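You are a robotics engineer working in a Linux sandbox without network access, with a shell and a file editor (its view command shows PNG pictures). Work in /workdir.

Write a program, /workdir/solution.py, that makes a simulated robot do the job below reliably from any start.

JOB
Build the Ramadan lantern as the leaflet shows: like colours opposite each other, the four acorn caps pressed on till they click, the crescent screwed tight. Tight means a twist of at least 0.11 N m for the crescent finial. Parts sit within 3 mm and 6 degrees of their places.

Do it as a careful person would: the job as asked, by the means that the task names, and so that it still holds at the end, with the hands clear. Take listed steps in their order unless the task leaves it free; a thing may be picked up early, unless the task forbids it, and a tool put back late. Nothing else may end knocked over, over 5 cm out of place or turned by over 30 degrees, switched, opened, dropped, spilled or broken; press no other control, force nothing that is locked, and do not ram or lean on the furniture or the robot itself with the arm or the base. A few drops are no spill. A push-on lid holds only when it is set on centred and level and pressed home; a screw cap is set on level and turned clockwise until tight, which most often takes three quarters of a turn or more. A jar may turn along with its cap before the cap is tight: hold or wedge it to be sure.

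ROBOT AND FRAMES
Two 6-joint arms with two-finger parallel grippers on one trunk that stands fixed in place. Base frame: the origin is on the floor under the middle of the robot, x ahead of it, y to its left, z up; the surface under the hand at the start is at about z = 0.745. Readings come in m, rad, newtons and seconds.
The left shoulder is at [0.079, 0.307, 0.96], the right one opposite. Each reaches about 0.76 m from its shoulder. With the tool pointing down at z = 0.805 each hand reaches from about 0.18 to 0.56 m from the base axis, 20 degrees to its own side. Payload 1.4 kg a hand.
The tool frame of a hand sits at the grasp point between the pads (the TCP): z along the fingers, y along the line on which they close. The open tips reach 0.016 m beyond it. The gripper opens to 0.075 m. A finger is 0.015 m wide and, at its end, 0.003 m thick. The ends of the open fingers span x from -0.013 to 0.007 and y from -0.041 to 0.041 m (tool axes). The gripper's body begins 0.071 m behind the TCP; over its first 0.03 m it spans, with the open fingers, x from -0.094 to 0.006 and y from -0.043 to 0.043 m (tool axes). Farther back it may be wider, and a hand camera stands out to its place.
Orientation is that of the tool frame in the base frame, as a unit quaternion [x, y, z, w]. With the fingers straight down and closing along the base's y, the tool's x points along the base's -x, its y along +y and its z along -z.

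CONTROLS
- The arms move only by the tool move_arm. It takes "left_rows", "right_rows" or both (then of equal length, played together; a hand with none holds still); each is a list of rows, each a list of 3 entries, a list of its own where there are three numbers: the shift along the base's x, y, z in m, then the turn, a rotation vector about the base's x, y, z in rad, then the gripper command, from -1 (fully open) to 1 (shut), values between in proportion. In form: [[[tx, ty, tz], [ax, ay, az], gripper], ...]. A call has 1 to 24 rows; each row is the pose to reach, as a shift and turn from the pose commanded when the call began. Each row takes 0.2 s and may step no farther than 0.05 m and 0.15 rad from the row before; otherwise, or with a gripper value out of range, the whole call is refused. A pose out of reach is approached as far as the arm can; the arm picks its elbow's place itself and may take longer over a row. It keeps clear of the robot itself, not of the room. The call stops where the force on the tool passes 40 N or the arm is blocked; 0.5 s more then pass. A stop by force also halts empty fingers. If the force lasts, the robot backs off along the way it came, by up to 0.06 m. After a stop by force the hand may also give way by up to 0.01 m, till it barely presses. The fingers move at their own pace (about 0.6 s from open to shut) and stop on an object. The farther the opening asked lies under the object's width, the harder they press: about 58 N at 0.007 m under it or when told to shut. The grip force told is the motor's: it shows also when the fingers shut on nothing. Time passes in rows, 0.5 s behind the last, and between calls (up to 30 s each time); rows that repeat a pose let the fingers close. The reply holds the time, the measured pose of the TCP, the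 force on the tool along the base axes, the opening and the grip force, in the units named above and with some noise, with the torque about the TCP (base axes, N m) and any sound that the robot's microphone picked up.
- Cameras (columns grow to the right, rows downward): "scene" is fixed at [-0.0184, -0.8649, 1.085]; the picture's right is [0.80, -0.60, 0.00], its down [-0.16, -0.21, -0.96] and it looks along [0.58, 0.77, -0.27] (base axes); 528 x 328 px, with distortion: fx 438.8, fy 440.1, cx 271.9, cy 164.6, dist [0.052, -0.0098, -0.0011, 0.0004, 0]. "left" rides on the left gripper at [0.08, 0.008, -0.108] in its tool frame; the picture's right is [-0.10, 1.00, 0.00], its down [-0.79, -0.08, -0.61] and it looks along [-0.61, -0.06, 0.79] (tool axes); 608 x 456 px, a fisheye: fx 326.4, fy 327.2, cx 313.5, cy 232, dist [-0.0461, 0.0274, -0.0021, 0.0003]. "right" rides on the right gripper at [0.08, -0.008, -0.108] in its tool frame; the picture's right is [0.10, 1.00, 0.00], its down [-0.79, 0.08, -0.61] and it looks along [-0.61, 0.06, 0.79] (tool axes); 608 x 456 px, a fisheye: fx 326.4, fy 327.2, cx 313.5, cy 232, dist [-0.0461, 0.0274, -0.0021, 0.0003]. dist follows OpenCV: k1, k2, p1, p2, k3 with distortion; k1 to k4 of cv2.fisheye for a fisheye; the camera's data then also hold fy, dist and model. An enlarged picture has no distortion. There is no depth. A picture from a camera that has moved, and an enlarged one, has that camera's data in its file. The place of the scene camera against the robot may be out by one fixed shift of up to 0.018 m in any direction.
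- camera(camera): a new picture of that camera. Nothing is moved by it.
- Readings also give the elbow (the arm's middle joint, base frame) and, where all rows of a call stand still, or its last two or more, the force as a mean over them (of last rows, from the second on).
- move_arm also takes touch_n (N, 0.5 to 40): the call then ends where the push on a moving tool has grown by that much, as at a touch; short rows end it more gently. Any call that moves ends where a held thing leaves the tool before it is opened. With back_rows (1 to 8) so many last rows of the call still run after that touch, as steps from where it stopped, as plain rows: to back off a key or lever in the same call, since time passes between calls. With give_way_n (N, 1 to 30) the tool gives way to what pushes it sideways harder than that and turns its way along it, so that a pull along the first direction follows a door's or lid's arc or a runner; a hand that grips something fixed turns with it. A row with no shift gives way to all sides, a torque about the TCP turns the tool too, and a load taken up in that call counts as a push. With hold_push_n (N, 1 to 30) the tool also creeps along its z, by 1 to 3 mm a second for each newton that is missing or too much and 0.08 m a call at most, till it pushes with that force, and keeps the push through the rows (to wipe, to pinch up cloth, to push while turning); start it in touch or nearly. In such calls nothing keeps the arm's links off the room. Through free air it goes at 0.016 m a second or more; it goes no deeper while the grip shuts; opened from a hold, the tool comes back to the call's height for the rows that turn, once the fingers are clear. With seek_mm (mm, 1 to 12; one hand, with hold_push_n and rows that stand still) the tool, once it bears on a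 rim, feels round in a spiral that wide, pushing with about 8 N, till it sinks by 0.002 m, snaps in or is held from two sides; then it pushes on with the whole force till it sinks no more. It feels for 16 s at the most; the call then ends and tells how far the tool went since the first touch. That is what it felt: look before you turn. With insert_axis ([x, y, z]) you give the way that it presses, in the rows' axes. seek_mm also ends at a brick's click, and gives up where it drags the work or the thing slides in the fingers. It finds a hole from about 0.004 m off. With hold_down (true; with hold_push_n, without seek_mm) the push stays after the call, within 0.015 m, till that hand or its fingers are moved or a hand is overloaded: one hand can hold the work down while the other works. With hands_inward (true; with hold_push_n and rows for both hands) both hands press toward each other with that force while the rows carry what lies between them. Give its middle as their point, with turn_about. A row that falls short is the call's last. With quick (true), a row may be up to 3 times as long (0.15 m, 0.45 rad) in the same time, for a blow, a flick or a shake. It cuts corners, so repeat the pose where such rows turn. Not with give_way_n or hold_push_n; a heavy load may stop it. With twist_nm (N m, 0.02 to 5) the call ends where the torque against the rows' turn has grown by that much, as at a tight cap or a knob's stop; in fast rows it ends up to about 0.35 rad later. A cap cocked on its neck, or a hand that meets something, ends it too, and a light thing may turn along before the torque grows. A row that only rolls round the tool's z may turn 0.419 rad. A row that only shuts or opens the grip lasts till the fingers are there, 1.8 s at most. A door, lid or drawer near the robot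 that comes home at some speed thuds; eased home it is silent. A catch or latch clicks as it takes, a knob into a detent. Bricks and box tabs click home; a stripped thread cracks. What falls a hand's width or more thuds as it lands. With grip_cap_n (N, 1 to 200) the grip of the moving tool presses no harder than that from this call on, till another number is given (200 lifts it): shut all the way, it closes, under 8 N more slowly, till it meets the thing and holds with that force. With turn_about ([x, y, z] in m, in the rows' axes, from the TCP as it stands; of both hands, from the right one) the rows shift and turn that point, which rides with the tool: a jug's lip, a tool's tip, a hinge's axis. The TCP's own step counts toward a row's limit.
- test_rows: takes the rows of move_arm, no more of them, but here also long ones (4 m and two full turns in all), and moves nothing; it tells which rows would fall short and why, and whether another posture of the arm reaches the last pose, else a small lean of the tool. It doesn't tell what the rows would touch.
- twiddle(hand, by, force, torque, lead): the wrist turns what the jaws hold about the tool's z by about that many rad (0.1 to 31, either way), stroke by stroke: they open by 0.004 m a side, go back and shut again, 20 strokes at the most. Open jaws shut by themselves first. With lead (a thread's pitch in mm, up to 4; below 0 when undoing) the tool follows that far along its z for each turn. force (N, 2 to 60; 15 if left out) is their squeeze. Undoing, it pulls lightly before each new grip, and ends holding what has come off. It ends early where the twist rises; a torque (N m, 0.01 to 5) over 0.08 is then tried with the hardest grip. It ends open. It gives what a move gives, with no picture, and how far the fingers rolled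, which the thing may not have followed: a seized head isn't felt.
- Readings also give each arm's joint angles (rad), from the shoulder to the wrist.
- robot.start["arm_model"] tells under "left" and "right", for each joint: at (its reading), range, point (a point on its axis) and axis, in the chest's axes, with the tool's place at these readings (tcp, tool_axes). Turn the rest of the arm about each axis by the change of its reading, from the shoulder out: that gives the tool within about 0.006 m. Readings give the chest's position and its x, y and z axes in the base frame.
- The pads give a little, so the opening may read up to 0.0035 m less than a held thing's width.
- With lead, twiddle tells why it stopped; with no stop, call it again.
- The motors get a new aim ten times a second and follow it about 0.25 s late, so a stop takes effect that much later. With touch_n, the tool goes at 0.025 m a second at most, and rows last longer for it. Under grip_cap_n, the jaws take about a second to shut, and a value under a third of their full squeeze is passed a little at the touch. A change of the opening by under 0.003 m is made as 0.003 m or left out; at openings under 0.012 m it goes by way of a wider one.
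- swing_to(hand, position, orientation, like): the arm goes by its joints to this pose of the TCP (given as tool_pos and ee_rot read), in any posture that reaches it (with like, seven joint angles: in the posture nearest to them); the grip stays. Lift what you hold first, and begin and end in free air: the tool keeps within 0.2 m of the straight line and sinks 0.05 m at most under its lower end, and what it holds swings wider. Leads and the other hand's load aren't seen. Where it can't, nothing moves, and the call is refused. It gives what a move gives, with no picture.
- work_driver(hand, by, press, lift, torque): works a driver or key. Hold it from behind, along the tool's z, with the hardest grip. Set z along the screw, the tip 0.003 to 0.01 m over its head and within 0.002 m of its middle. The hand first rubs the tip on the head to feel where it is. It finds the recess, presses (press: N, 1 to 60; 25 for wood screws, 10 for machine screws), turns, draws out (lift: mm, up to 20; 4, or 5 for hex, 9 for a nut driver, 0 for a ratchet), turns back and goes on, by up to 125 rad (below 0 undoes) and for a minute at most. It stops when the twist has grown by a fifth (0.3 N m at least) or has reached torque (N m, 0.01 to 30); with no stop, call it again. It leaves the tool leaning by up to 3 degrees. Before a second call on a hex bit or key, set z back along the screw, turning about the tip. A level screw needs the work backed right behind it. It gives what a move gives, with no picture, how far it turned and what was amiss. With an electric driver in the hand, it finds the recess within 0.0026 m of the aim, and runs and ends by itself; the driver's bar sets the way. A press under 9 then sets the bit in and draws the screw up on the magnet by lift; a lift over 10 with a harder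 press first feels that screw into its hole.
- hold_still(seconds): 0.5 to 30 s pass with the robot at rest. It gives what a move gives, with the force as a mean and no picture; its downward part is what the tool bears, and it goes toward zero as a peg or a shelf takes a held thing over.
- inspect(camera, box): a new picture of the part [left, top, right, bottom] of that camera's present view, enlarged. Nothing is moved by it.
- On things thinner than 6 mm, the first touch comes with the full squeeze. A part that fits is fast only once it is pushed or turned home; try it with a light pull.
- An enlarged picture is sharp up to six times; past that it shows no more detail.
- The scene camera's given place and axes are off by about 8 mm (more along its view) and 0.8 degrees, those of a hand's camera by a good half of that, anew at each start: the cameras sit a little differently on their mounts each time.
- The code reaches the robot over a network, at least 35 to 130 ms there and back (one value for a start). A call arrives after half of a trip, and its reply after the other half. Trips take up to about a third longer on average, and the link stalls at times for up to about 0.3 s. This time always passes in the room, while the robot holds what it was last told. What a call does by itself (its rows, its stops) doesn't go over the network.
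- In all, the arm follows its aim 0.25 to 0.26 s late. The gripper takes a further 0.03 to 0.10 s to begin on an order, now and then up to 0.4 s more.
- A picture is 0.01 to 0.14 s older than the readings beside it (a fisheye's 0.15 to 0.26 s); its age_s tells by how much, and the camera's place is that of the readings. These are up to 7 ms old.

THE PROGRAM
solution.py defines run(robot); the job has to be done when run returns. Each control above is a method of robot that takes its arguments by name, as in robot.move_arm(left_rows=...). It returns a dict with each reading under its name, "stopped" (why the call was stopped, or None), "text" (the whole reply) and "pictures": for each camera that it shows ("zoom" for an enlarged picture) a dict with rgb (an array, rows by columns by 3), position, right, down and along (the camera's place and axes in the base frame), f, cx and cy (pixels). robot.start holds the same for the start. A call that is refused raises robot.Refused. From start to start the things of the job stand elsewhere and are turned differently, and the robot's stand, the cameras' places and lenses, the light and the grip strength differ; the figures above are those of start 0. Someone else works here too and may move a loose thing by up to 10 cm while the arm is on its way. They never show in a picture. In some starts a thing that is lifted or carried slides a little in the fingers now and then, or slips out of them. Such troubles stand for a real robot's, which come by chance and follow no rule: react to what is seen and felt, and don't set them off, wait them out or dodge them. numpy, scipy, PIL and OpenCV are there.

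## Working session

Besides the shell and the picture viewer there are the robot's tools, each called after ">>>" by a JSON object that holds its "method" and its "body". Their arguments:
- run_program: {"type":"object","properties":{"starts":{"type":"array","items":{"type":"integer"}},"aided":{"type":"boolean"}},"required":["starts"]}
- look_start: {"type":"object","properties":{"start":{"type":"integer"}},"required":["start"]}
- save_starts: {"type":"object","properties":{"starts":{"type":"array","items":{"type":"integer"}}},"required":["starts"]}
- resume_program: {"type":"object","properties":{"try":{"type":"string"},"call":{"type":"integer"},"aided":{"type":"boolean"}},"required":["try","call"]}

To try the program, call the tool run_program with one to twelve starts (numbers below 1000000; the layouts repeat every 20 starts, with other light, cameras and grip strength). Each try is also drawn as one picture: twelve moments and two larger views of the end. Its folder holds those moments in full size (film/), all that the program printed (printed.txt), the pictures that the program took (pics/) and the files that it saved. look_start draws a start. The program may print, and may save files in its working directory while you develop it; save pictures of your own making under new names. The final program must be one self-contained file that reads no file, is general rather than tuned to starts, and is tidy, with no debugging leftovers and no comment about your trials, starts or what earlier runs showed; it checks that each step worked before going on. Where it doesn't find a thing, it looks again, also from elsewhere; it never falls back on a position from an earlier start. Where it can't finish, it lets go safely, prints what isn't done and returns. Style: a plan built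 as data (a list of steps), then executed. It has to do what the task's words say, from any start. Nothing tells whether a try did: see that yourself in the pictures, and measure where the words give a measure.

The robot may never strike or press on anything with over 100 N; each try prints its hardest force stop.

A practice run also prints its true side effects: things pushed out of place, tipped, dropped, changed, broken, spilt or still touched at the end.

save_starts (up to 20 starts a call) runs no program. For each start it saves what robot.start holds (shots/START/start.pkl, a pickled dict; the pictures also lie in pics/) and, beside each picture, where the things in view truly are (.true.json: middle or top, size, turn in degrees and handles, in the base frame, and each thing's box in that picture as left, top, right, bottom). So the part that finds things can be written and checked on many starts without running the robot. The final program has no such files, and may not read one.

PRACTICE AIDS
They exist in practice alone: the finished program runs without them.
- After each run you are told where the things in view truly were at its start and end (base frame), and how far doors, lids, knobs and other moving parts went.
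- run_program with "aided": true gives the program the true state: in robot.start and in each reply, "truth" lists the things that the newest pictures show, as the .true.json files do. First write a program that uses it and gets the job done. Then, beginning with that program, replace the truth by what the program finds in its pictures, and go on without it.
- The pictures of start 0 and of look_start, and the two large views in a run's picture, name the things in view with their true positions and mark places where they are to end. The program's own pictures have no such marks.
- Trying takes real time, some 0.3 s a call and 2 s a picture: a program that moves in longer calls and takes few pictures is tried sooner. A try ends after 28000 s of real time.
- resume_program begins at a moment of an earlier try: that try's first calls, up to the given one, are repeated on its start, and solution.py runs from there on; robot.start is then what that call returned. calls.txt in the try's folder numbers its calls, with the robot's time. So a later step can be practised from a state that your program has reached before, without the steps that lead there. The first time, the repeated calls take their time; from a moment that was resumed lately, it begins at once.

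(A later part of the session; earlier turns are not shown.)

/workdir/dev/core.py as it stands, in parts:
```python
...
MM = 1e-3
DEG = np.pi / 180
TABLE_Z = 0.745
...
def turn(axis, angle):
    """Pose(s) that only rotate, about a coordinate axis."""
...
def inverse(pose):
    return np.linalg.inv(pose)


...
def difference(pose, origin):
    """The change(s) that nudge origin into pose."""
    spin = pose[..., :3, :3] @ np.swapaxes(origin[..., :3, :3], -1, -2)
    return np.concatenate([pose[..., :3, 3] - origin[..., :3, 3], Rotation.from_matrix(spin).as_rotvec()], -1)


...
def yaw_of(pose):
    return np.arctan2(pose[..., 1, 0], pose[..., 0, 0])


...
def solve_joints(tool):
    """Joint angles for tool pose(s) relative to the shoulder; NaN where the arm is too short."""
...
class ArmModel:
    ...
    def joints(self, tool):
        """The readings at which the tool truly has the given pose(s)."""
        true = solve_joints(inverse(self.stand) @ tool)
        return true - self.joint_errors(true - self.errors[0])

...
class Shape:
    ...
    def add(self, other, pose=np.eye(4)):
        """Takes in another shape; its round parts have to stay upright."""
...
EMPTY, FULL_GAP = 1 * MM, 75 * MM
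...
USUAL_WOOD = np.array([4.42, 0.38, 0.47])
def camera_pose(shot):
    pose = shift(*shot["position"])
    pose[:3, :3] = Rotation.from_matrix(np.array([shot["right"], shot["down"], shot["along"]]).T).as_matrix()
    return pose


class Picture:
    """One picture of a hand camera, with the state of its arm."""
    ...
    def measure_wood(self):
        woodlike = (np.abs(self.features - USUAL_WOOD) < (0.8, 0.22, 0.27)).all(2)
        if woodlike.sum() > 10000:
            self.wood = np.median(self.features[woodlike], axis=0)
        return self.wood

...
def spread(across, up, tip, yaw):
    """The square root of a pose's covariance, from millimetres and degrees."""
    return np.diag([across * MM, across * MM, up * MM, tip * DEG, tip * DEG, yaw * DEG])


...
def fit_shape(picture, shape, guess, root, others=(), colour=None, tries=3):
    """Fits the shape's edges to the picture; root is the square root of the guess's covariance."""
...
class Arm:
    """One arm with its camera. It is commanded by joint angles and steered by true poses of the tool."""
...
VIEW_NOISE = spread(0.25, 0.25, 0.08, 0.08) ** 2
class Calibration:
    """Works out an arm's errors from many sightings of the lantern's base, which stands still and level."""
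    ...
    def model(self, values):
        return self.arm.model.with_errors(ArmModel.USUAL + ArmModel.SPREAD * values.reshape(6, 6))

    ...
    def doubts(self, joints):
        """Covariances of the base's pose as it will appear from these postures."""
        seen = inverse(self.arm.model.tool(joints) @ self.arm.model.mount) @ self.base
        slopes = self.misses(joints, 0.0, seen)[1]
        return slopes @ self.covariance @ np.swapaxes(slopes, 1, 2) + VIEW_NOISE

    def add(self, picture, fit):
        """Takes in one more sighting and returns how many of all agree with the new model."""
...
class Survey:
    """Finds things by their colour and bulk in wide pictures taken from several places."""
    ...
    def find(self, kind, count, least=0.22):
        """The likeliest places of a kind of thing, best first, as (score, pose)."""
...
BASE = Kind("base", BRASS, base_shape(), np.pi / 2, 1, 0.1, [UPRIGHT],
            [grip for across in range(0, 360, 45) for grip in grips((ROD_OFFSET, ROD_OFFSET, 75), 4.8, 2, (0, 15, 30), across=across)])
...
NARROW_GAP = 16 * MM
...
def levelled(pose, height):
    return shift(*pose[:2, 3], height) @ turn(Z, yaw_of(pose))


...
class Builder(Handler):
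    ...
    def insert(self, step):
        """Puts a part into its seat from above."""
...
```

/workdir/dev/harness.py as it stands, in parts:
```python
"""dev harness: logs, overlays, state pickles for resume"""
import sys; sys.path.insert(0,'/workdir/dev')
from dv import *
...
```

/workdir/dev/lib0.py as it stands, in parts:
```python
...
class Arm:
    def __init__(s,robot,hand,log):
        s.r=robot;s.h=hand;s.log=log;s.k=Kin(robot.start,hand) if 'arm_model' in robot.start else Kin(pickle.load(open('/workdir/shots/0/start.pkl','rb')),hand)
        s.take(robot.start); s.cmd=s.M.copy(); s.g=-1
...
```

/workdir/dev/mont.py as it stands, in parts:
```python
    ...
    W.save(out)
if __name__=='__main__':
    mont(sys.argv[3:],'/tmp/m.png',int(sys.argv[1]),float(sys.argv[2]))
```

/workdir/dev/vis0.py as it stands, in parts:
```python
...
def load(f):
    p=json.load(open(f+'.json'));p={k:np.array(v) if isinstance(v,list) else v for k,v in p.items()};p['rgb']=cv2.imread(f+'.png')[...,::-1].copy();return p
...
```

View /tmp/m1.png

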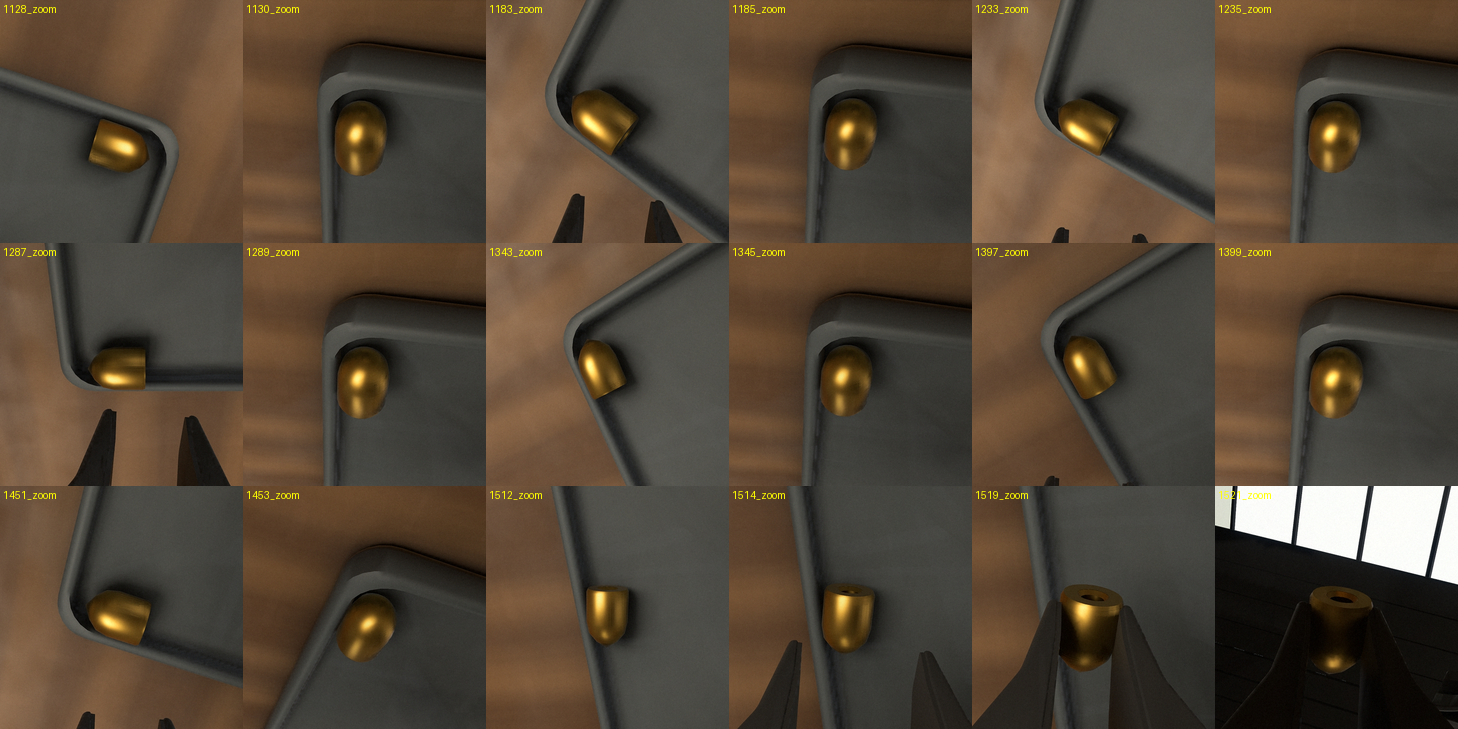

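```bash
cd /workdir && sed -n 60,105p src/10_kin.py; sed -n 1,45p src/40_arm.py; sed -n 171,197p src/40_arm.py; sed -n 1,50p src/70_bench.py; sed -n 170,222p src/70_bench.py; grep -n "def find" -A42 src/55_survey.py; grep -n "def fit_resting" -A14 src/*.py;  grep -n "def likeliest" -A10 src/*.py
```

```text
    place = (tool @ shift(*point))[..., :3, 3]
    levers = [np.cross(frame[..., :3, axis], place - frame[..., :3, 3]) for frame, axis in zip(frames, JOINT_AXES)]
    return np.stack([(lever * force).sum(-1) for lever in levers], -1) / JOINT_STIFFNESS


class ArmModel:
    """Where the tool and its camera truly are, given the motors' readings.

    The rows of `errors` are the joints' zero offsets, gain errors, play and sag under torque, the
    misplacement of the arm's stand and that of the camera on the hand.
    """
    USUAL = 1e-3 * np.array([[0, 0, 0, 0, 0, 0], [0, -5.7, -5.3, -3.6, 3.8, -0.3], [3.0, 2.4, 3.3, 1.0, 4.9, 2.8],
                             [0, 1.0, 0.7, 4.0, -2.2, 0], [0, 0, 0, 0, 0, 0], [0, 0, 0, 0, 0, 0]])
    SPREAD = 1e-3 * np.array([[35, 35, 35, 35, 35, 35], [1.5, 2.5, 3, 2, 2, 0.7], [0.5, 2, 2, 1, 0.8, 0.7],
                              [0.5, 0.8, 0.8, 2.4, 1.8, 1.7], [25, 25, 2.5, 8, 6, 40], [3.6, 3.6, 4.2, 5.5, 5.5, 5.5]])
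    PLAY_TORQUE = 0.17

    def __init__(self, shoulder, nominal_mount, errors=USUAL):
        self.shoulder, self.nominal_mount, self.errors = shoulder, nominal_mount, errors
        self.stand = nudged(shoulder, errors[4])
        self.mount = nudged(nominal_mount, errors[5])

    def with_errors(self, errors):
        return ArmModel(self.shoulder, self.nominal_mount, errors)

    def joint_errors(self, joints, strain=0.0):
        offset, gain, play, sag = self.errors[:4]
        torque = gravity_torques(joints) + JOINT_STIFFNESS * strain
        return offset + gain * (joints - JOINT_MIDDLE) - play * np.tanh(torque / self.PLAY_TORQUE) - sag * torque

    def tool(self, joints, strain=0.0):
        """The true tool pose; strain is the commanded joint angles less the measured ones."""
        return self.stand @ joint_frames(joints + self.joint_errors(joints, strain))[-1]

    def frames(self, joints):
        """Roughly where the frames behind the joints and that of the tool are."""
        return self.stand @ np.array(joint_frames(joints + self.errors[0]))

    def joints(self, tool):
        """The readings at which the tool truly has the given pose(s)."""
        true = solve_joints(inverse(self.stand) @ tool)
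        return true - self.joint_errors(true - self.errors[0])

    def room(self, tool):
        """Roughly how much room the joints have at the given pose(s) of the tool."""
        return joint_room(solve_joints(inverse(self.stand) @ tool) - self.errors[0])
# ---------------------------------------------------------------------------- arms

FRICTION_BAND = np.array([6, 17, -12, 10, 11, 9]) * 1e-3
USUAL_LAG = np.array([0, 0.3, 3, -2, 0, 0]) * 1e-3
ROWS_PER_CALL = 24
UP, NO_PUSH = np.array([0.0, 0.0, 1.0]), np.zeros(3)


class Arm:
    """One arm with its camera. It is commanded by joint angles and steered by true poses of the tool."""

    def __init__(self, robot, name):
        self.robot, self.name = robot, name
        self.side = 1 if name == "right" else -1
        self.shoulder = shift(SHOULDER_X, -self.side * SHOULDER_Y, SHOULDER_Z)
        self.note(robot.start)
        self.lens = robot.start["pictures"][name]
        self.model = ArmModel(self.shoulder, inverse(self.nominal(self.joints)) @ camera_pose(self.lens))
        self.goal = self.command = self.joints
        self.command_known = False
        self.gap = FULL_GAP
        self.lag = USUAL_LAG
        self.push = NO_PUSH
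        self.weight, self.weight_at = 0.0, np.zeros(3)
        self.wood = USUAL_WOOD
        self.heard = ""
        self.held = None         # the part in the hand, with its pose in the tool's frame
        self.grip = None         # how it was taken
        self.origin = None       # the pose that it was taken from
        self.way_out = None      # while the hand is down among things: the height at which it is free again

    def nominal(self, joints):
        """The tool pose as the robot itself reckons it."""
        return self.shoulder @ joint_frames(joints)[-1]

    def note(self, reply):
        """Keeps a reply's readings; the tool's position makes the rounded joint angles finer."""
        q = reply[f"{self.name}_joint angles"]
        joints = np.array([self.side * q[0], q[1], q[3], q[4], self.side * (q[5] - np.pi / 2), self.side * q[6]])
        places = self.nominal(joints + np.vstack([np.zeros(6), 1e-5 * np.eye(6)]))[:, :3, 3]
        slopes = (places[1:] - places[0]).T / 1e-5
        miss = reply[f"{self.name}_tool_pos"] - places[0]
        self.joints = joints + slopes.T @ np.linalg.solve(slopes @ slopes.T + 0.1 * np.eye(3), miss)
        self.width = reply[f"{self.name}_grip_width"]
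        self.reply = reply
    def look(self, points=None):
        """A picture; given world points, an enlarged one of the part of the view that holds them."""
        if points is None:
            shot = self.robot.camera(camera=self.name)["pictures"][self.name]
        else:
            pixels = Picture(self.lens, self.model, self.joints, 0.0, self.gap).project(points)
            size = np.array(self.lens["rgb"].shape[1::-1])
            low, high = pixels.min(0).clip(0, size), pixels.max(0).clip(0, size)
            half = np.clip((high - low).max() / 2, 60, 200)
            centre = ((low + high) / 2).clip(half, size - half)
            box = np.r_[centre - half, centre + half].astype(int).tolist()
            shot = self.robot.inspect(camera=self.name, box=box)["pictures"]["zoom"]
        joints = solve_joints(inverse(self.shoulder) @ camera_pose(shot) @ inverse(self.model.nominal_mount))
        picture = Picture(shot, self.model, joints, self.command - joints, self.width, self.wood)
        if points is None:
            self.wood = picture.measure_wood()
        return picture

    def viewpoint(self, target, distance, heading, tilt, lean=0.0, above=10 * DEG):
        """Tool pose(s) that show the target at that distance and that angle above the middle of the picture."""
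        frame = tool_frame(heading, tilt, lean)
        sight = self.model.mount @ turn(X, above) @ shift(z=distance)
        return shift(*target) @ frame @ shift(*-np.moveaxis(sight[..., :3, 3], -1, 0))

    def bearing(self, point):
        """The direction from the shoulder to a point."""
        return np.arctan2(point[1] - self.shoulder[1, 3], point[0] - self.shoulder[0, 3])
# ---------------------------------------------------------------------------- the workplace

SURVEY_VIEWS = ((0.27, 0.34, 0, 0, 0), (0.40, 0.35, 0, 10, 0), (0.46, 0.33, 70, 0, -15),
                (0.45, 0.16, 20, 15, 0), (0.36, 0.02, 45, 12, 0), (0.30, 0.16, -35, 5, 0))
SURVEY_HEIGHT = 1.0
PARKING = (0.23, 0.34, 0, 0, 0)
NARROW_GAP = 16 * MM
OPEN_HAND = gripper_shape(FULL_GAP)
KEEP_OUT = Shape().slab(ring(330, 12), 0, 135)
GOOD_FIT, SURE_FIT = 0.45, 0.58
ARM_DRIFT = spread(1.0, 0.5, 0.2, 0.4) ** 2


@dataclass(eq=False)
class Thing:
    kind: Kind
    pose: np.ndarray

    @property
    def middle(self):
        return self.kind.middle(self.pose)


def high_pose(arm, x, out, inward, tilt, lean):
    """A pose high over the table, mirrored for the arm: out is toward its own side, inward the heading away from it."""
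    return shift(x, -arm.side * out, SURVEY_HEIGHT) @ tool_frame(arm.side * inward * DEG, tilt * DEG, arm.side * lean * DEG)


def levelled(pose, height):
    return shift(*pose[:2, 3], height) @ turn(Z, yaw_of(pose))


def turned_like(base, model):
    """Of the poses of the base that are a quarter turn apart, the one that is turned most like the model."""
    return max(BASE.alike(base), key=lambda pose: pose[:2, 0] @ model[:2, 0])


def likeliest(picture, shape, guess, roots, others=(), colour=None, drops=()):
    """Fits a shape that is most likely near the guess (the first spread), but may be farther off (a second one).

    It may also have sunk by one of the drops. The fewer edges show, the clearer a less likely fit has to win.
    """
    near, *rivals = [fit_shape(picture, shape, guess, root, others, colour, tries) for root, tries in zip(roots, (1, 3))]
    rivals += [fit_shape(picture, shape, shift(z=-drop) @ guess, roots[-1], others, colour) for drop in drops]
    rival = max(rivals, key=lambda fit: fit.quality, default=near)
    return rival if rival.quality > near.quality + 0.04 + 7 / (near.count + 10) else near


def fit_resting(picture, kind, guess, others, tries):
    """Fits a thing that rests on the table about there; one that does not rest in its usual way counts for less."""
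        draw = lambda low, high: self.random.uniform(low, high, 3000)
        poses = arm.viewpoint(target, draw(*distances), arm.bearing(target) + draw(-110, 110) * DEG,
                              draw(*tilts) * DEG, draw(-30, 30) * DEG, draw(10, 22) * DEG)
        obstacles, hand = self.obstacles(arm), arm.shape
        postures = arm.model.joints(poses[arm.model.room(poses) > 0.1])
        free = (joints for joints in postures if abs(joints[4]) < 1.0 and obstacles.room(arm, hand, joints) > margin)
        return np.array(list(itertools.islice(free, count))).reshape(-1, 6)

    # looking round

    def glance(self, arm, pose):
        """A list with a wide picture from that pose; an empty one if there is no way to it."""
        with suppress(NoWay):
            self.go(arm, pose, NARROW_GAP)
            return [arm.look()]
        return []

    def overview(self, arm, scatter=0.0):
        """Wide pictures of the arm's half of the table."""
        pictures = []
        for view in SURVEY_VIEWS:
            pose = high_pose(arm, *view + scatter * self.random.uniform(-1, 1, 5) * (0.025, 0.025, 25, 8, 8))
            if arm.model.room(pose) > 0.02 and self.obstacles(arm).clearance(OPEN_HAND, pose) > 15 * MM:
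                pictures += self.glance(arm, pose)
        return pictures

    def tray_views(self, arm):
        """Wide pictures of the trays on the arm's side, from places far apart."""
        pictures = []
        for pose, _ in self.table.trays:
            if arm is self.nearest_arm(pose[:3, 3]):
                with self.avoiding((KEEP_OUT, pose)):
                    tools = arm.model.tool(self.viewpoints(arm, pose[:3, 3], (0.27, 0.33), (-20, 30), 60))
                    eyes = (tools @ arm.model.mount)[:, :3, 3]
                    gaps = np.linalg.norm(eyes - eyes[:1], axis=1)
                    for _ in range(min(4, len(tools))):
                        best = gaps.argmax()
                        gaps = np.minimum(gaps if pictures else np.inf, np.linalg.norm(eyes - eyes[best], axis=1))
                        pictures += self.glance(arm, tools[best])
        return pictures

    def map_table(self, pictures):
        """Finds the table, its trays and the leaflet. Returns the survey of what else is there."""
        survey = Survey(pictures)
        if survey.table is None:
            raise Trouble("the table is not in view")
        self.table = replace(survey.table, leaflets=[pose for _, pose in survey.find(LEAFLET, 1)])
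        self.fixtures = self.table.rims + [(LEAFLET.shape, pose) for pose in self.table.leaflets]
        return Survey(pictures, self.table)

    def spot_lantern(self, survey):
        """A list with the lantern's rough pose; an empty one if it is not in view."""
        return [levelled(pose, TABLE_Z) for _, pose in survey.find(self.assembly(), 1)]
107:    def find(self, kind, count, least=0.22):
108-        """The likeliest places of a kind of thing, best first, as (score, pose)."""
109-        found = []
110-        for rest in kind.rests if count > 0 else ():
111-            heights, inside, outside = stencil(kind.shape, rest)
112-            reach = np.linalg.norm(inside[:, :2], axis=1).max()
113-            cell = 2 * MM if reach < 0.05 else 3 * MM if reach < 0.1 else 6 * MM
114-            votes = [self.votes(height, cell, [kind.colour], [WOOD, GREY]) for height in heights]
115-            pad = int(np.linalg.norm(outside[:, :2], axis=1).max() / cell + reach / cell) + 2
116-            filled = np.pad([(yes - no) / (yes + no + 0.7) for yes, no in votes], ((0, 0), (pad, pad), (pad, pad)))
117-            hollow = np.linalg.norm(inside[:, :2], axis=1).min()
118-            near = ndimage.maximum_filter(filled[np.bincount(inside[:, 2].astype(int)).argmax()], 2 * int(hollow / cell) + 1)
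119-            cells = np.argwhere(near[pad:-pad, pad:-pad] > 0.1)
120-            cells = cells[self.table.holds(AREA_LOW + cells * cell)] + pad
121-            if not len(cells):
122-                continue
123-            period = kind.period if rest[2, 2] > 0.99 else 2 * np.pi
124-            yaws = np.arange(0, period, min(1.5 * cell / reach, 0.2)) if period else [0.0]
125-            flat, centres = filled.ravel(), np.ravel_multi_index((0, *cells.T), filled.shape)
126-            points = np.vstack([inside, outside])
127-            signs = np.r_[np.full(len(inside), 1 / len(inside)), np.full(len(outside), -0.4 / len(outside))]
128-            scores = np.zeros((len(yaws), len(cells)))
129-            for row, yaw in enumerate(yaws):
130-                steps = np.rint(points[:, :2] @ turn(Z, yaw)[:2, :2].T / cell).astype(int)
131-                offsets = (points[:, 2].astype(int) * filled.shape[1] + steps[:, 0]) * filled.shape[2] + steps[:, 1]
132-                scores[row] = flat[centres[:, None] + offsets] @ signs
133-            best = scores.max(0)
134-            for index in np.argsort(-best)[:400]:
135-                place = AREA_LOW + (cells[index] - pad + 0.5) * cell
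136-                pose = shift(*place, self.table.floor(place)) @ turn(Z, yaws[scores[:, index].argmax()]) @ rest
137-                found.append((best[index] - 0.15 * kind.rests_oddly(rest), pose))
138-        chosen = []
139-        for score, pose in sorted(found, key=lambda entry: -entry[0]):
140-            if score > least and len(chosen) < count and all(
141-                    np.linalg.norm(kind.middle(pose) - kind.middle(other)) > kind.spacing for _, other in chosen):
142-                chosen.append((score, pose))
143-        return chosen
144-
145-
146-def fit_rectangle(outline):
147-    """The pose on the table and the half sizes of the rectangle on which most of these points lie."""
148-    def misses(values):
149-        return (np.abs((outline - values[:2]) @ turn(Z, values[4])[:2, :2]) - values[2:4]).max(1)
src/70_bench.py:49:def fit_resting(picture, kind, guess, others, tries):
src/70_bench.py-50-    """Fits a thing that rests on the table about there; one that does not rest in its usual way counts for less."""
src/70_bench.py-51-    upright = guess[2, 2] > 0.99
src/70_bench.py-52-    root = spread_about(shift(*kind.middle(guess)), guess, (6, 6, 0.7 if upright else 1.5), (0.4, 0.4, 12) if upright else (7, 7, 12))
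src/70_bench.py-53-    fit = fit_shape(picture, kind.shape, guess, root, others, kind.colour, tries)
src/70_bench.py-54-    fit.quality -= 0.07 * kind.rests_oddly(guess)
src/70_bench.py-55-    return fit
src/70_bench.py-56-
src/70_bench.py-57-
src/70_bench.py-58-def about(point, rotation):
src/70_bench.py-59-    """The move(s) that rotate about a point."""
src/70_bench.py-60-    return shift(*point) @ rotation @ shift(*-point)
src/70_bench.py-61-
src/70_bench.py-62-
src/70_bench.py-63-def surroundings(shape, pose, margin):
src/70_bench.py:38:def likeliest(picture, shape, guess, roots, others=(), colour=None, drops=()):
src/70_bench.py-39-    """Fits a shape that is most likely near the guess (the first spread), but may be farther off (a second one).
src/70_bench.py-40-
src/70_bench.py-41-    It may also have sunk by one of the drops. The fewer edges show, the clearer a less likely fit has to win.
src/70_bench.py-42-    """
src/70_bench.py-43-    near, *rivals = [fit_shape(picture, shape, guess, root, others, colour, tries) for root, tries in zip(roots, (1, 3))]
src/70_bench.py-44-    rivals += [fit_shape(picture, shape, shift(z=-drop) @ guess, roots[-1], others, colour) for drop in drops]
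src/70_bench.py-45-    rival = max(rivals, key=lambda fit: fit.quality, default=near)
src/70_bench.py-46-    return rival if rival.quality > near.quality + 0.04 + 7 / (near.count + 10) else near
src/70_bench.py-47-
src/70_bench.py-48-
```

```bash
cd /workdir && export OMP_NUM_THREADS=1 OPENBLAS_NUM_THREADS=1
cat > dev/recal.py <<'E'
"""Replays the first survey and the calibrations of a final run from its saved pictures."""
import sys,json,glob,os,pickle; sys.path.insert(0,'/workdir/dev')
from core import *
from PIL import Image
from types import SimpleNamespace as NS
def shot_of(f):
    s=json.load(open(f[:-4]+'.json')); s['rgb']=np.array(Image.open(f).convert('RGB')); return s
def files(run): return sorted(glob.glob(f'/workdir/runs/{run}/pics/*.png'),key=lambda f:int(os.path.basename(f).split('_')[0]))
def models():
    st=pickle.load(open('/workdir/shots/0/start.pkl','rb'))
    return {n:Arm(NS(start=st),n).model for n in ('right','left')}
def pic(f,model,gap,wood=USUAL_WOOD):
    s=shot_of(f); j=solve_joints(inverse(model.shoulder)@camera_pose(s)@inverse(model.nominal_mount))
    return Picture(s,model,j,0.0,gap,wood)
def rounds(run):
    """[(survey files, zoom files)] up to the first zoom groups"""
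    out=[];cur=None
    for f in files(run)[3:]:
        z='zoom' in f
        if cur is None or (not z and cur[1]): cur=([],[]); out.append(cur)
        cur[z].append(f)
    return out
def survey(fs,M):
    P=[]
    for f in fs:
        p=pic(f,M['left' if 'left' in f else 'right'],NARROW_GAP); p.measure_wood(); P.append(p)
    S=Survey(P); S=Survey(P,S.table)
    return [levelled(p,TABLE_Z) for _,p in S.find(BASE,1)][0]
if __name__=='__main__':
    M=models(); run=sys.argv[1]; R=rounds(run)
    for wide,zooms in R[:int(sys.argv[2])]:
        L=survey(wide[:-4],M); print(run,len(wide),len(zooms),'guess',np.round(L[:2,3]*1e3),round(yaw_of(L)/DEG%90))
        arm=NS(model=M['left']); C=Calibration(arm,L)
        for f in zooms:
            p=pic(f,arm.model,FULL_GAP)
            root=np.linalg.cholesky(C.doubts(p.joints[None])[0]+4*VIEW_NOISE)
            fit=fit_shape(p,BASE.shape,L,root); d=difference(fit.pose,L)
            n=C.add(p,fit) if fit.quality>.55 else '-'
            print('  ',os.path.basename(f),'q %.2f'%fit.quality,np.round(d[:3]*1e3),np.round(d[3:]/DEG,1),'sur %.1f'%fit.surprise,n, np.round(np.linalg.norm(root,axis=1)/np.repeat([MM,DEG],3),1))
E
time python3 dev/recal.py 036_start82 2
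```

```text
036_start82 16 18 guess [478.  92.] 45
   046_zoom.png q 0.28 [ 7. -3.  4.] [-0.7 -1.8  3. ] sur 1.4 - [35.5 36.5 19.4  2.2  3.5  3.6]
   049_zoom.png q 0.33 [  3.   8. -19.] [ 0.4 -1.4 -4.4] sur 2.3 - [35.4 35.9 19.3  2.1  3.7  3.5]
   051_zoom.png q 0.27 [ 9. 24.  8.] [-0.8 -1.   0.5] sur 1.1 - [35.8 36.4 20.5  2.2  3.5  3.6]
   053_zoom.png q 0.29 [14. 10.  1.] [ 1.8 -3.  -4.7] sur 2.2 - [35.9 36.8 20.6  2.3  3.4  3.6]
   056_zoom.png q 0.24 [24. -2. -2.] [-0.8 -2.2 -1.9] sur 1.6 - [35.5 36.6 21.   2.3  3.4  3.6]
   058_zoom.png q 0.28 [11.  6. 12.] [-2.5 -2.6  1.7] sur 1.4 - [34.7 37.9 20.8  2.7  3.1  3.7]
   061_zoom.png q 0.30 [-3.  7. -8.] [-1.   0.4 -2. ] sur 1.5 - [34.8 37.8 20.8  2.6  3.2  3.6]
   063_zoom.png q 0.34 [-8.  2. -2.] [-2.2 -2.6 -1.1] sur 2.3 - [34.3 37.7 19.8  2.6  3.2  3.6]
   065_zoom.png q 0.29 [0. 6. 7.] [ 1.  -2.4 -5.2] sur 2.0 - [34.5 37.  19.8  2.5  3.3  3.7]
   068_zoom.png q 0.27 [10.  3.  7.] [-0.7 -1.2 -1.3] sur 0.8 - [34.6 37.8 20.1  2.6  3.2  3.7]
   070_zoom.png q 0.30 [ 8. -1.  9.] [-2.8 -2.1  2.3] sur 1.3 - [33.7 38.3 19.8  2.9  3.   3.6]
   072_zoom.png q 0.34 [ 7. -0. -1.] [ 1.1  0.2 -1.2] sur 0.7 - [33.3 37.7 19.4  2.8  3.1  3.6]
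   075_zoom.png q 0.32 [14.  9. -2.] [-0.4 -2.1 -4. ] sur 1.9 - [34.8 36.8 19.4  2.4  3.4  3.7]
   077_zoom.png q 0.33 [15. 10. -5.] [ 0.7 -1.8 -4.1] sur 1.8 - [35.5 36.3 19.6  2.2  3.5  3.6]
   079_zoom.png q 0.34 [18. 23. 10.] [-0.1 -2.  -0.7] sur 1.2 - [35.6 36.  19.3  2.1  3.6  3.6]
   082_zoom.png q 0.32 [ 17. -11. -28.] [ 1.   0.6 -3. ] sur 2.3 - [35.6 36.5 19.9  2.2  3.5  3.6]
   084_zoom.png q 0.32 [-1. -2.  4.] [ 1.5 -2.4 -1.6] sur 1.4 - [35.  37.  20.1  2.4  3.3  3.7]
   086_zoom.png q 0.31 [12. -2. -8.] [-0.8  0.1 -5.7] sur 2.4 - [35.1 37.5 20.1  2.5  3.3  3.7]
036_start82 15 18 guess [482.  92.] 45
   130_zoom.png q 0.23 [ 8. 18. 15.] [ 0.3 -2.8 -0.4] sur 1.2 - [35.7 36.9 19.9  2.3  3.4  3.6]
   132_zoom.png q 0.74 [ 8. 11. -6.] [  1.2  -2.2 -19.1] sur 6.8 1 [35.8 36.8 20.2  2.2  3.5  3.6]
   135_zoom.png q 0.39 [ 1. -4.  2.] [-0.6 -0.8  0.1] sur 2.6 - [1.5 2.6 2.  0.3 0.6 0.3]
   137_zoom.png q 0.48 [ 0. -5.  1.] [-0.7 -1.2  0.2] sur 2.8 - [1.5 2.8 2.1 0.3 0.6 0.3]
   139_zoom.png q 0.36 [ 0. -2.  2.] [-0.1 -0.7  0.4] sur 2.2 - [1.4 2.5 1.8 0.4 0.6 0.3]
   141_zoom.png q 0.32 [-2. -3. -4.] [-0.1 -0.1  0. ] sur 2.5 - [1.5 2.6 1.8 0.4 0.5 0.3]
   144_zoom.png q 0.35 [-2. -9.  0.] [-0.8 -0.9  0.1] sur 2.7 - [2.2 3.5 2.4 0.4 0.7 0.3]
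   146_zoom.png q 0.36 [-1. -7. -6.] [-0.7 -1.3  0. ] sur 3.1 - [2.4 4.  2.8 0.5 0.9 0.3]
   148_zoom.png q 0.39 [  3. -10.   1.] [-1.2 -1.9  0.1] sur 3.0 - [2.7 4.4 3.  0.5 1.  0.3]
   150_zoom.png q 0.39 [-1. -9.  1.] [-0.2 -0.5  0.5] sur 3.1 - [3.3 4.1 2.1 0.5 0.7 0.3]Traceback (most recent call last):
  File "/workdir/dev/recal.py", line 38, in <module>
    n=C.add(p,fit) if fit.quality>.55 else '-'
      ~~~~~^^^^^^^
  File "/workdir/dev/core.py", line 959, in add
    misses, slopes = self.misses(joints, strains, seen)
                     ~~~~~~~~~~~^^^^^^^^^^^^^^^^^^^^^^^
  File "/workdir/dev/core.py", line 944, in misses
    rows.append(difference(model.tool(joints, strains) @ model.mount @ seen, self.base))
                           ~~~~~~~~~~^^^^^^^^^^^^^^^^^
  File "/workdir/dev/core.py", line 195, in tool
    return self.stand @ joint_frames(joints + self.joint_errors(joints, strain))[-1]
                                              ~~~~~~~~~~~~~~~~~^^^^^^^^^^^^^^^^
  File "/workdir/dev/core.py", line 190, in joint_errors
    torque = gravity_torques(joints) + JOINT_STIFFNESS * strain
                                       ~~~~~~~~~~~~~~~~^~~~~~~~
ValueError: operands could not be broadcast together with shapes (6,) (2,) 

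real	0m14.076s
user	0m13.438s
sys	0m0.375s
```

```bash
cd /workdir && export OMP_NUM_THREADS=1 OPENBLAS_NUM_THREADS=1
cat > /tmp/cal2.py <<'E'
import sys; sys.path.insert(0,'/workdir/dev')
from recal import *
TRUE={53:-94,54:-91,55:-84,56:-92,57:-73,58:-66,59:-83,60:-113,61:-74,62:-65,65:-100,71:-68,63:-97,64:-107,66:-65,67:-104,68:-104,69:-60,70:-76,72:-110,76:-92,82:-65,85:-100,91:-68}
M=models()
w=lambda a:(a+45)%90-45
for run in sys.argv[1:]:
    s=int(run[-2:]); wide,zooms=rounds(run)[0]
    L=survey(wide[:-4],M); o=f'{run} n={len(zooms)} survey {w(yaw_of(L)/DEG-TRUE[s]):+.0f} |'
    for f in zooms[:3]:
        p=pic(f,M['left'],FULL_GAP)
        fits=[fit_shape(p,BASE.shape,L@turn(Z,y),spread(25,15,3,6)) for y in np.arange(0,90,15)*DEG]
        fit=max(fits,key=lambda f:f.quality)
        o+=f' q{fit.quality:.2f} {w(yaw_of(fit.pose)/DEG-TRUE[s]):+.1f} ({sum(f.quality>.55 for f in fits)})'
    print(o,flush=True)
E
(python3 /tmp/cal2.py $(cd runs; ls -d 035_*) > /tmp/a.txt 2>&1 & python3 /tmp/cal2.py $(cd runs; ls -d 036_*) > /tmp/b.txt 2>&1; wait); cat /tmp/a.txt /tmp/b.txt; sed -n 66,169p src/70_bench.py; grep -n "def best_hold" -A28 src/*.py | cut -d- -f3-
```

```text
035_start53 n=10 survey +0 | q0.72 +1.9 (3) q0.74 +2.5 (3) q0.75 +1.7 (3)
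035_start54 n=10 survey +7 | q0.68 +1.6 (4) q0.77 +1.3 (4) q0.78 +1.4 (4)
035_start55 n=10 survey +13 | q0.76 -4.0 (3) q0.78 -3.5 (3) q0.74 -3.2 (3)
035_start56 n=10 survey +2 | q0.74 -1.1 (4) q0.79 -0.5 (3) q0.82 -0.5 (3)
035_start57 n=10 survey -1 | q0.80 +0.5 (2) q0.76 -0.3 (3) q0.77 +0.2 (3)
035_start58 n=10 survey +5 | q0.78 -0.1 (4) q0.81 +0.1 (4) q0.77 +0.1 (3)
035_start59 n=10 survey -7 | q0.77 +4.7 (3) q0.72 +4.1 (3) q0.74 +4.7 (2)
035_start60 n=18 survey +3 | q0.83 -0.5 (3) q0.38 -1.2 (0) q0.39 -0.7 (0)
035_start61 n=10 survey +6 | q0.82 +0.7 (4) q0.77 +0.3 (3) q0.72 +1.2 (4)
035_start62 n=10 survey +10 | q0.78 +0.8 (3) q0.79 +1.5 (4) q0.82 +0.2 (4)
035_start65 n=10 survey -0 | q0.81 -3.1 (3) q0.78 -2.7 (3) q0.75 -1.5 (3)
035_start71 n=10 survey -3 | q0.75 -4.0 (3) q0.83 -3.7 (3) q0.77 -2.2 (3)
036_start63 n=10 survey +7 | q0.75 -1.0 (4) q0.71 -0.7 (4) q0.79 -1.0 (4)
036_start64 n=11 survey +4 | q0.72 -2.5 (3) q0.72 -1.5 (3) q0.75 -2.0 (3)
036_start66 n=10 survey +4 | q0.79 -0.7 (3) q0.77 -0.4 (4) q0.79 -0.4 (3)
036_start67 n=10 survey +7 | q0.77 +0.7 (4) q0.83 +1.1 (4) q0.82 +0.6 (4)
036_start68 n=12 survey +7 | q0.73 +0.9 (3) q0.71 +1.2 (3) q0.74 +1.1 (2)
036_start69 n=10 survey +5 | q0.78 -3.8 (4) q0.79 -3.3 (3) q0.81 -3.2 (4)
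036_start70 n=10 survey -1 | q0.77 -3.2 (3) q0.81 -2.1 (3) q0.82 -2.5 (3)
036_start72 n=10 survey +0 | q0.79 -2.7 (3) q0.76 -2.6 (3) q0.77 -2.1 (3)
036_start76 n=10 survey +2 | q0.79 -1.1 (2) q0.81 -0.9 (4) q0.85 -0.7 (3)
036_start82 n=18 survey +20 | q0.73 +0.0 (3) q0.72 +0.3 (3) q0.71 +0.3 (4)
036_start85 n=10 survey +3 | q0.76 -2.3 (3) q0.75 -2.0 (3) q0.73 -1.7 (3)
036_start91 n=10 survey -3 | q0.77 -3.3 (3) q0.82 -3.6 (3) q0.79 -2.1 (3)
    return (apply(pose, corners)[:, None] + margin * np.vstack([np.eye(3), -np.eye(3)])).reshape(-1, 3)


class Bench:
    """The robot's arms and what they know of the table."""

    def __init__(self, robot):
        self.arms = [Arm(robot, "right"), Arm(robot, "left")]
        self.table = Table()
        self.lantern = None      # the pose of the base
        self.built = []          # the parts in the lantern, with poses in its frame
        self.loose = []
        self.fixtures = []
        self.active = None       # the arm that is not parked
        self.random = np.random.default_rng(0)
        self.whim = 0.0          # how much chance has a say in the choice of holds, so that tries differ

    # what is where

    def assembly(self):
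        """The lantern as far as it is built, as a kind of thing."""
        shape = Shape().add(BASE.shape)
        for thing in self.built:
            shape.add(thing.kind.shape, thing.pose)
        return replace(BASE, shape=shape)

    def bodies(self, without=()):
        """The shapes and poses of all things on the table."""
        bodies = [(thing.kind.shape, thing.pose) for thing in self.loose if thing not in without]
        if self.lantern is not None and BASE not in without:
            bodies += [(BASE.shape, self.lantern)]
            bodies += [(thing.kind.shape, self.lantern @ thing.pose) for thing in self.built if thing not in without]
        return bodies

    def on_lantern(self, point):
        return np.abs(apply(inverse(self.lantern), point)[:2]).max() < 60 * MM

    @property
    def perched(self):
        """The part that has been let go on the lantern and is not known to be in its seat, if there is one."""
        return next((thing for thing in self.loose if self.on_lantern(thing.middle)), None)

    def shift_lantern(self, pose):
        """Notes a new pose of the lantern, which takes along what is perched on it."""
        if self.perched:
            self.perched.pose = pose @ inverse(self.lantern) @ self.perched.pose
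        self.lantern = pose

    def other(self, arm):
        return self.arms[arm is self.arms[0]]

    def obstacles(self, arm, without=()):
        robot = [(OPEN_HAND, high_pose(self.other(arm), *PARKING))]
        robot += [(ARM_STAND, shift(*each.model.stand[:3, 3])) for each in self.arms]
        fixtures = [each for each in self.fixtures if not any(each is other for other in without)]
        return Obstacles(self.table, self.bodies(without) + fixtures + robot)

    def nearest_arm(self, point):
        return min(self.arms, key=lambda arm: np.linalg.norm(point[:2] - arm.model.stand[:2, 3]))

    @contextmanager
    def avoiding(self, *bodies):
        """Keeps the hands clear of some more bodies for a while."""
        self.fixtures += bodies
        try:
            yield
        finally:
            del self.fixtures[-len(bodies):]

    # getting about

    def move(self, arm, pose):
        """Takes the tool to a pose through free air."""
        goal = arm.model.joints(pose)
        way = find_way(arm, arm.shape, goal, self.obstacles(arm)) if joint_room(goal) > 0 else None
        if way is None:
            raise NoWay(f"there is no free way for the {arm.name} hand")
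        arm.travel(way)
        if not arm.command_known:
            arm.take_command()

    def go(self, arm, pose, gap=None):
        """The same, once the other arm has got out of the way."""
        if self.active not in (None, arm):
            self.park(self.active)
        self.active = arm
        if gap is not None:
            arm.gap = gap
        self.move(arm, pose)

    def go_to_best(self, go, arm, postures, merits):
        """Goes to the best of the postures to which there is a way, and returns its number."""
        for index in np.argsort(-merits)[:6]:
            with suppress(NoWay):
                go(arm, arm.model.tool(postures[index]))
                return index
        raise NoWay(f"there is no place for the {arm.name} hand to look from")

    def park(self, arm):
        self.go(arm, high_pose(arm, *PARKING))
        self.active = None

    def viewpoints(self, arm, target, distances, tilts, count, margin=25 * MM):
        """Postures, picked at random, from which the arm can look at the target."""
src/60_room.py:111:def best_hold(arm, grip, poses, moves, obstacles, slack=0.0, bias=0.0):
    """The easiest hold on a part in any of these poses that allows all the moves; None if there is none."""
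    tools = moves[:, None] @ poses @ grip.pose
    postures = solve_joints(inverse(arm.model.stand) @ tools) - arm.model.errors[0]
    rooms = joint_room(postures).min(0) + 15 * slack
    costs = bias + 0.05 / rooms.clip(0.01) + 0.2 * postures[0, :, 4] ** 2 + 3 * np.abs(tools[0, :, 2, 1])
    best = None
    for index in sorted(np.flatnonzero((rooms > 0.06) & (tools[0, :, 2, 2] < 0.3)), key=costs.__getitem__):
        if best and costs[index] + 0.3 > best.cost:
            break
        fingers = palm = FAR
        for tool, joints in zip(tools[:, index], postures[:, index]):
            fingers = min(fingers, obstacles.headroom(grip.fingers, tool) * 3 + 2 * MM + slack)
            palm = min(palm, obstacles.headroom(PALM, tool))
            if fingers > 0.7 * MM and palm > 4 * MM:
                fingers = min(fingers, obstacles.clearance(grip.fingers, tool) + slack)
                palm = min(palm, obstacles.clearance(PALM, tool) + slack, obstacles.arm_clearance(arm, joints) + slack)
            if fingers < 0.7 * MM or palm < 4 * MM:
                break
        else:
            cost = costs[index] + 1.5 * MM / fingers + 7 * MM / palm
            if not best or cost < best.cost:
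                best = Hold(cost, arm, grip, poses[index])
    return best


def best_pair(takes, gives):
    """The cheapest two holds with the same arm and grip, as (cost, take, give)."""
    pairs = [(take.cost + give.cost + take.grip.cost, take, give) for take in takes for give in gives
```

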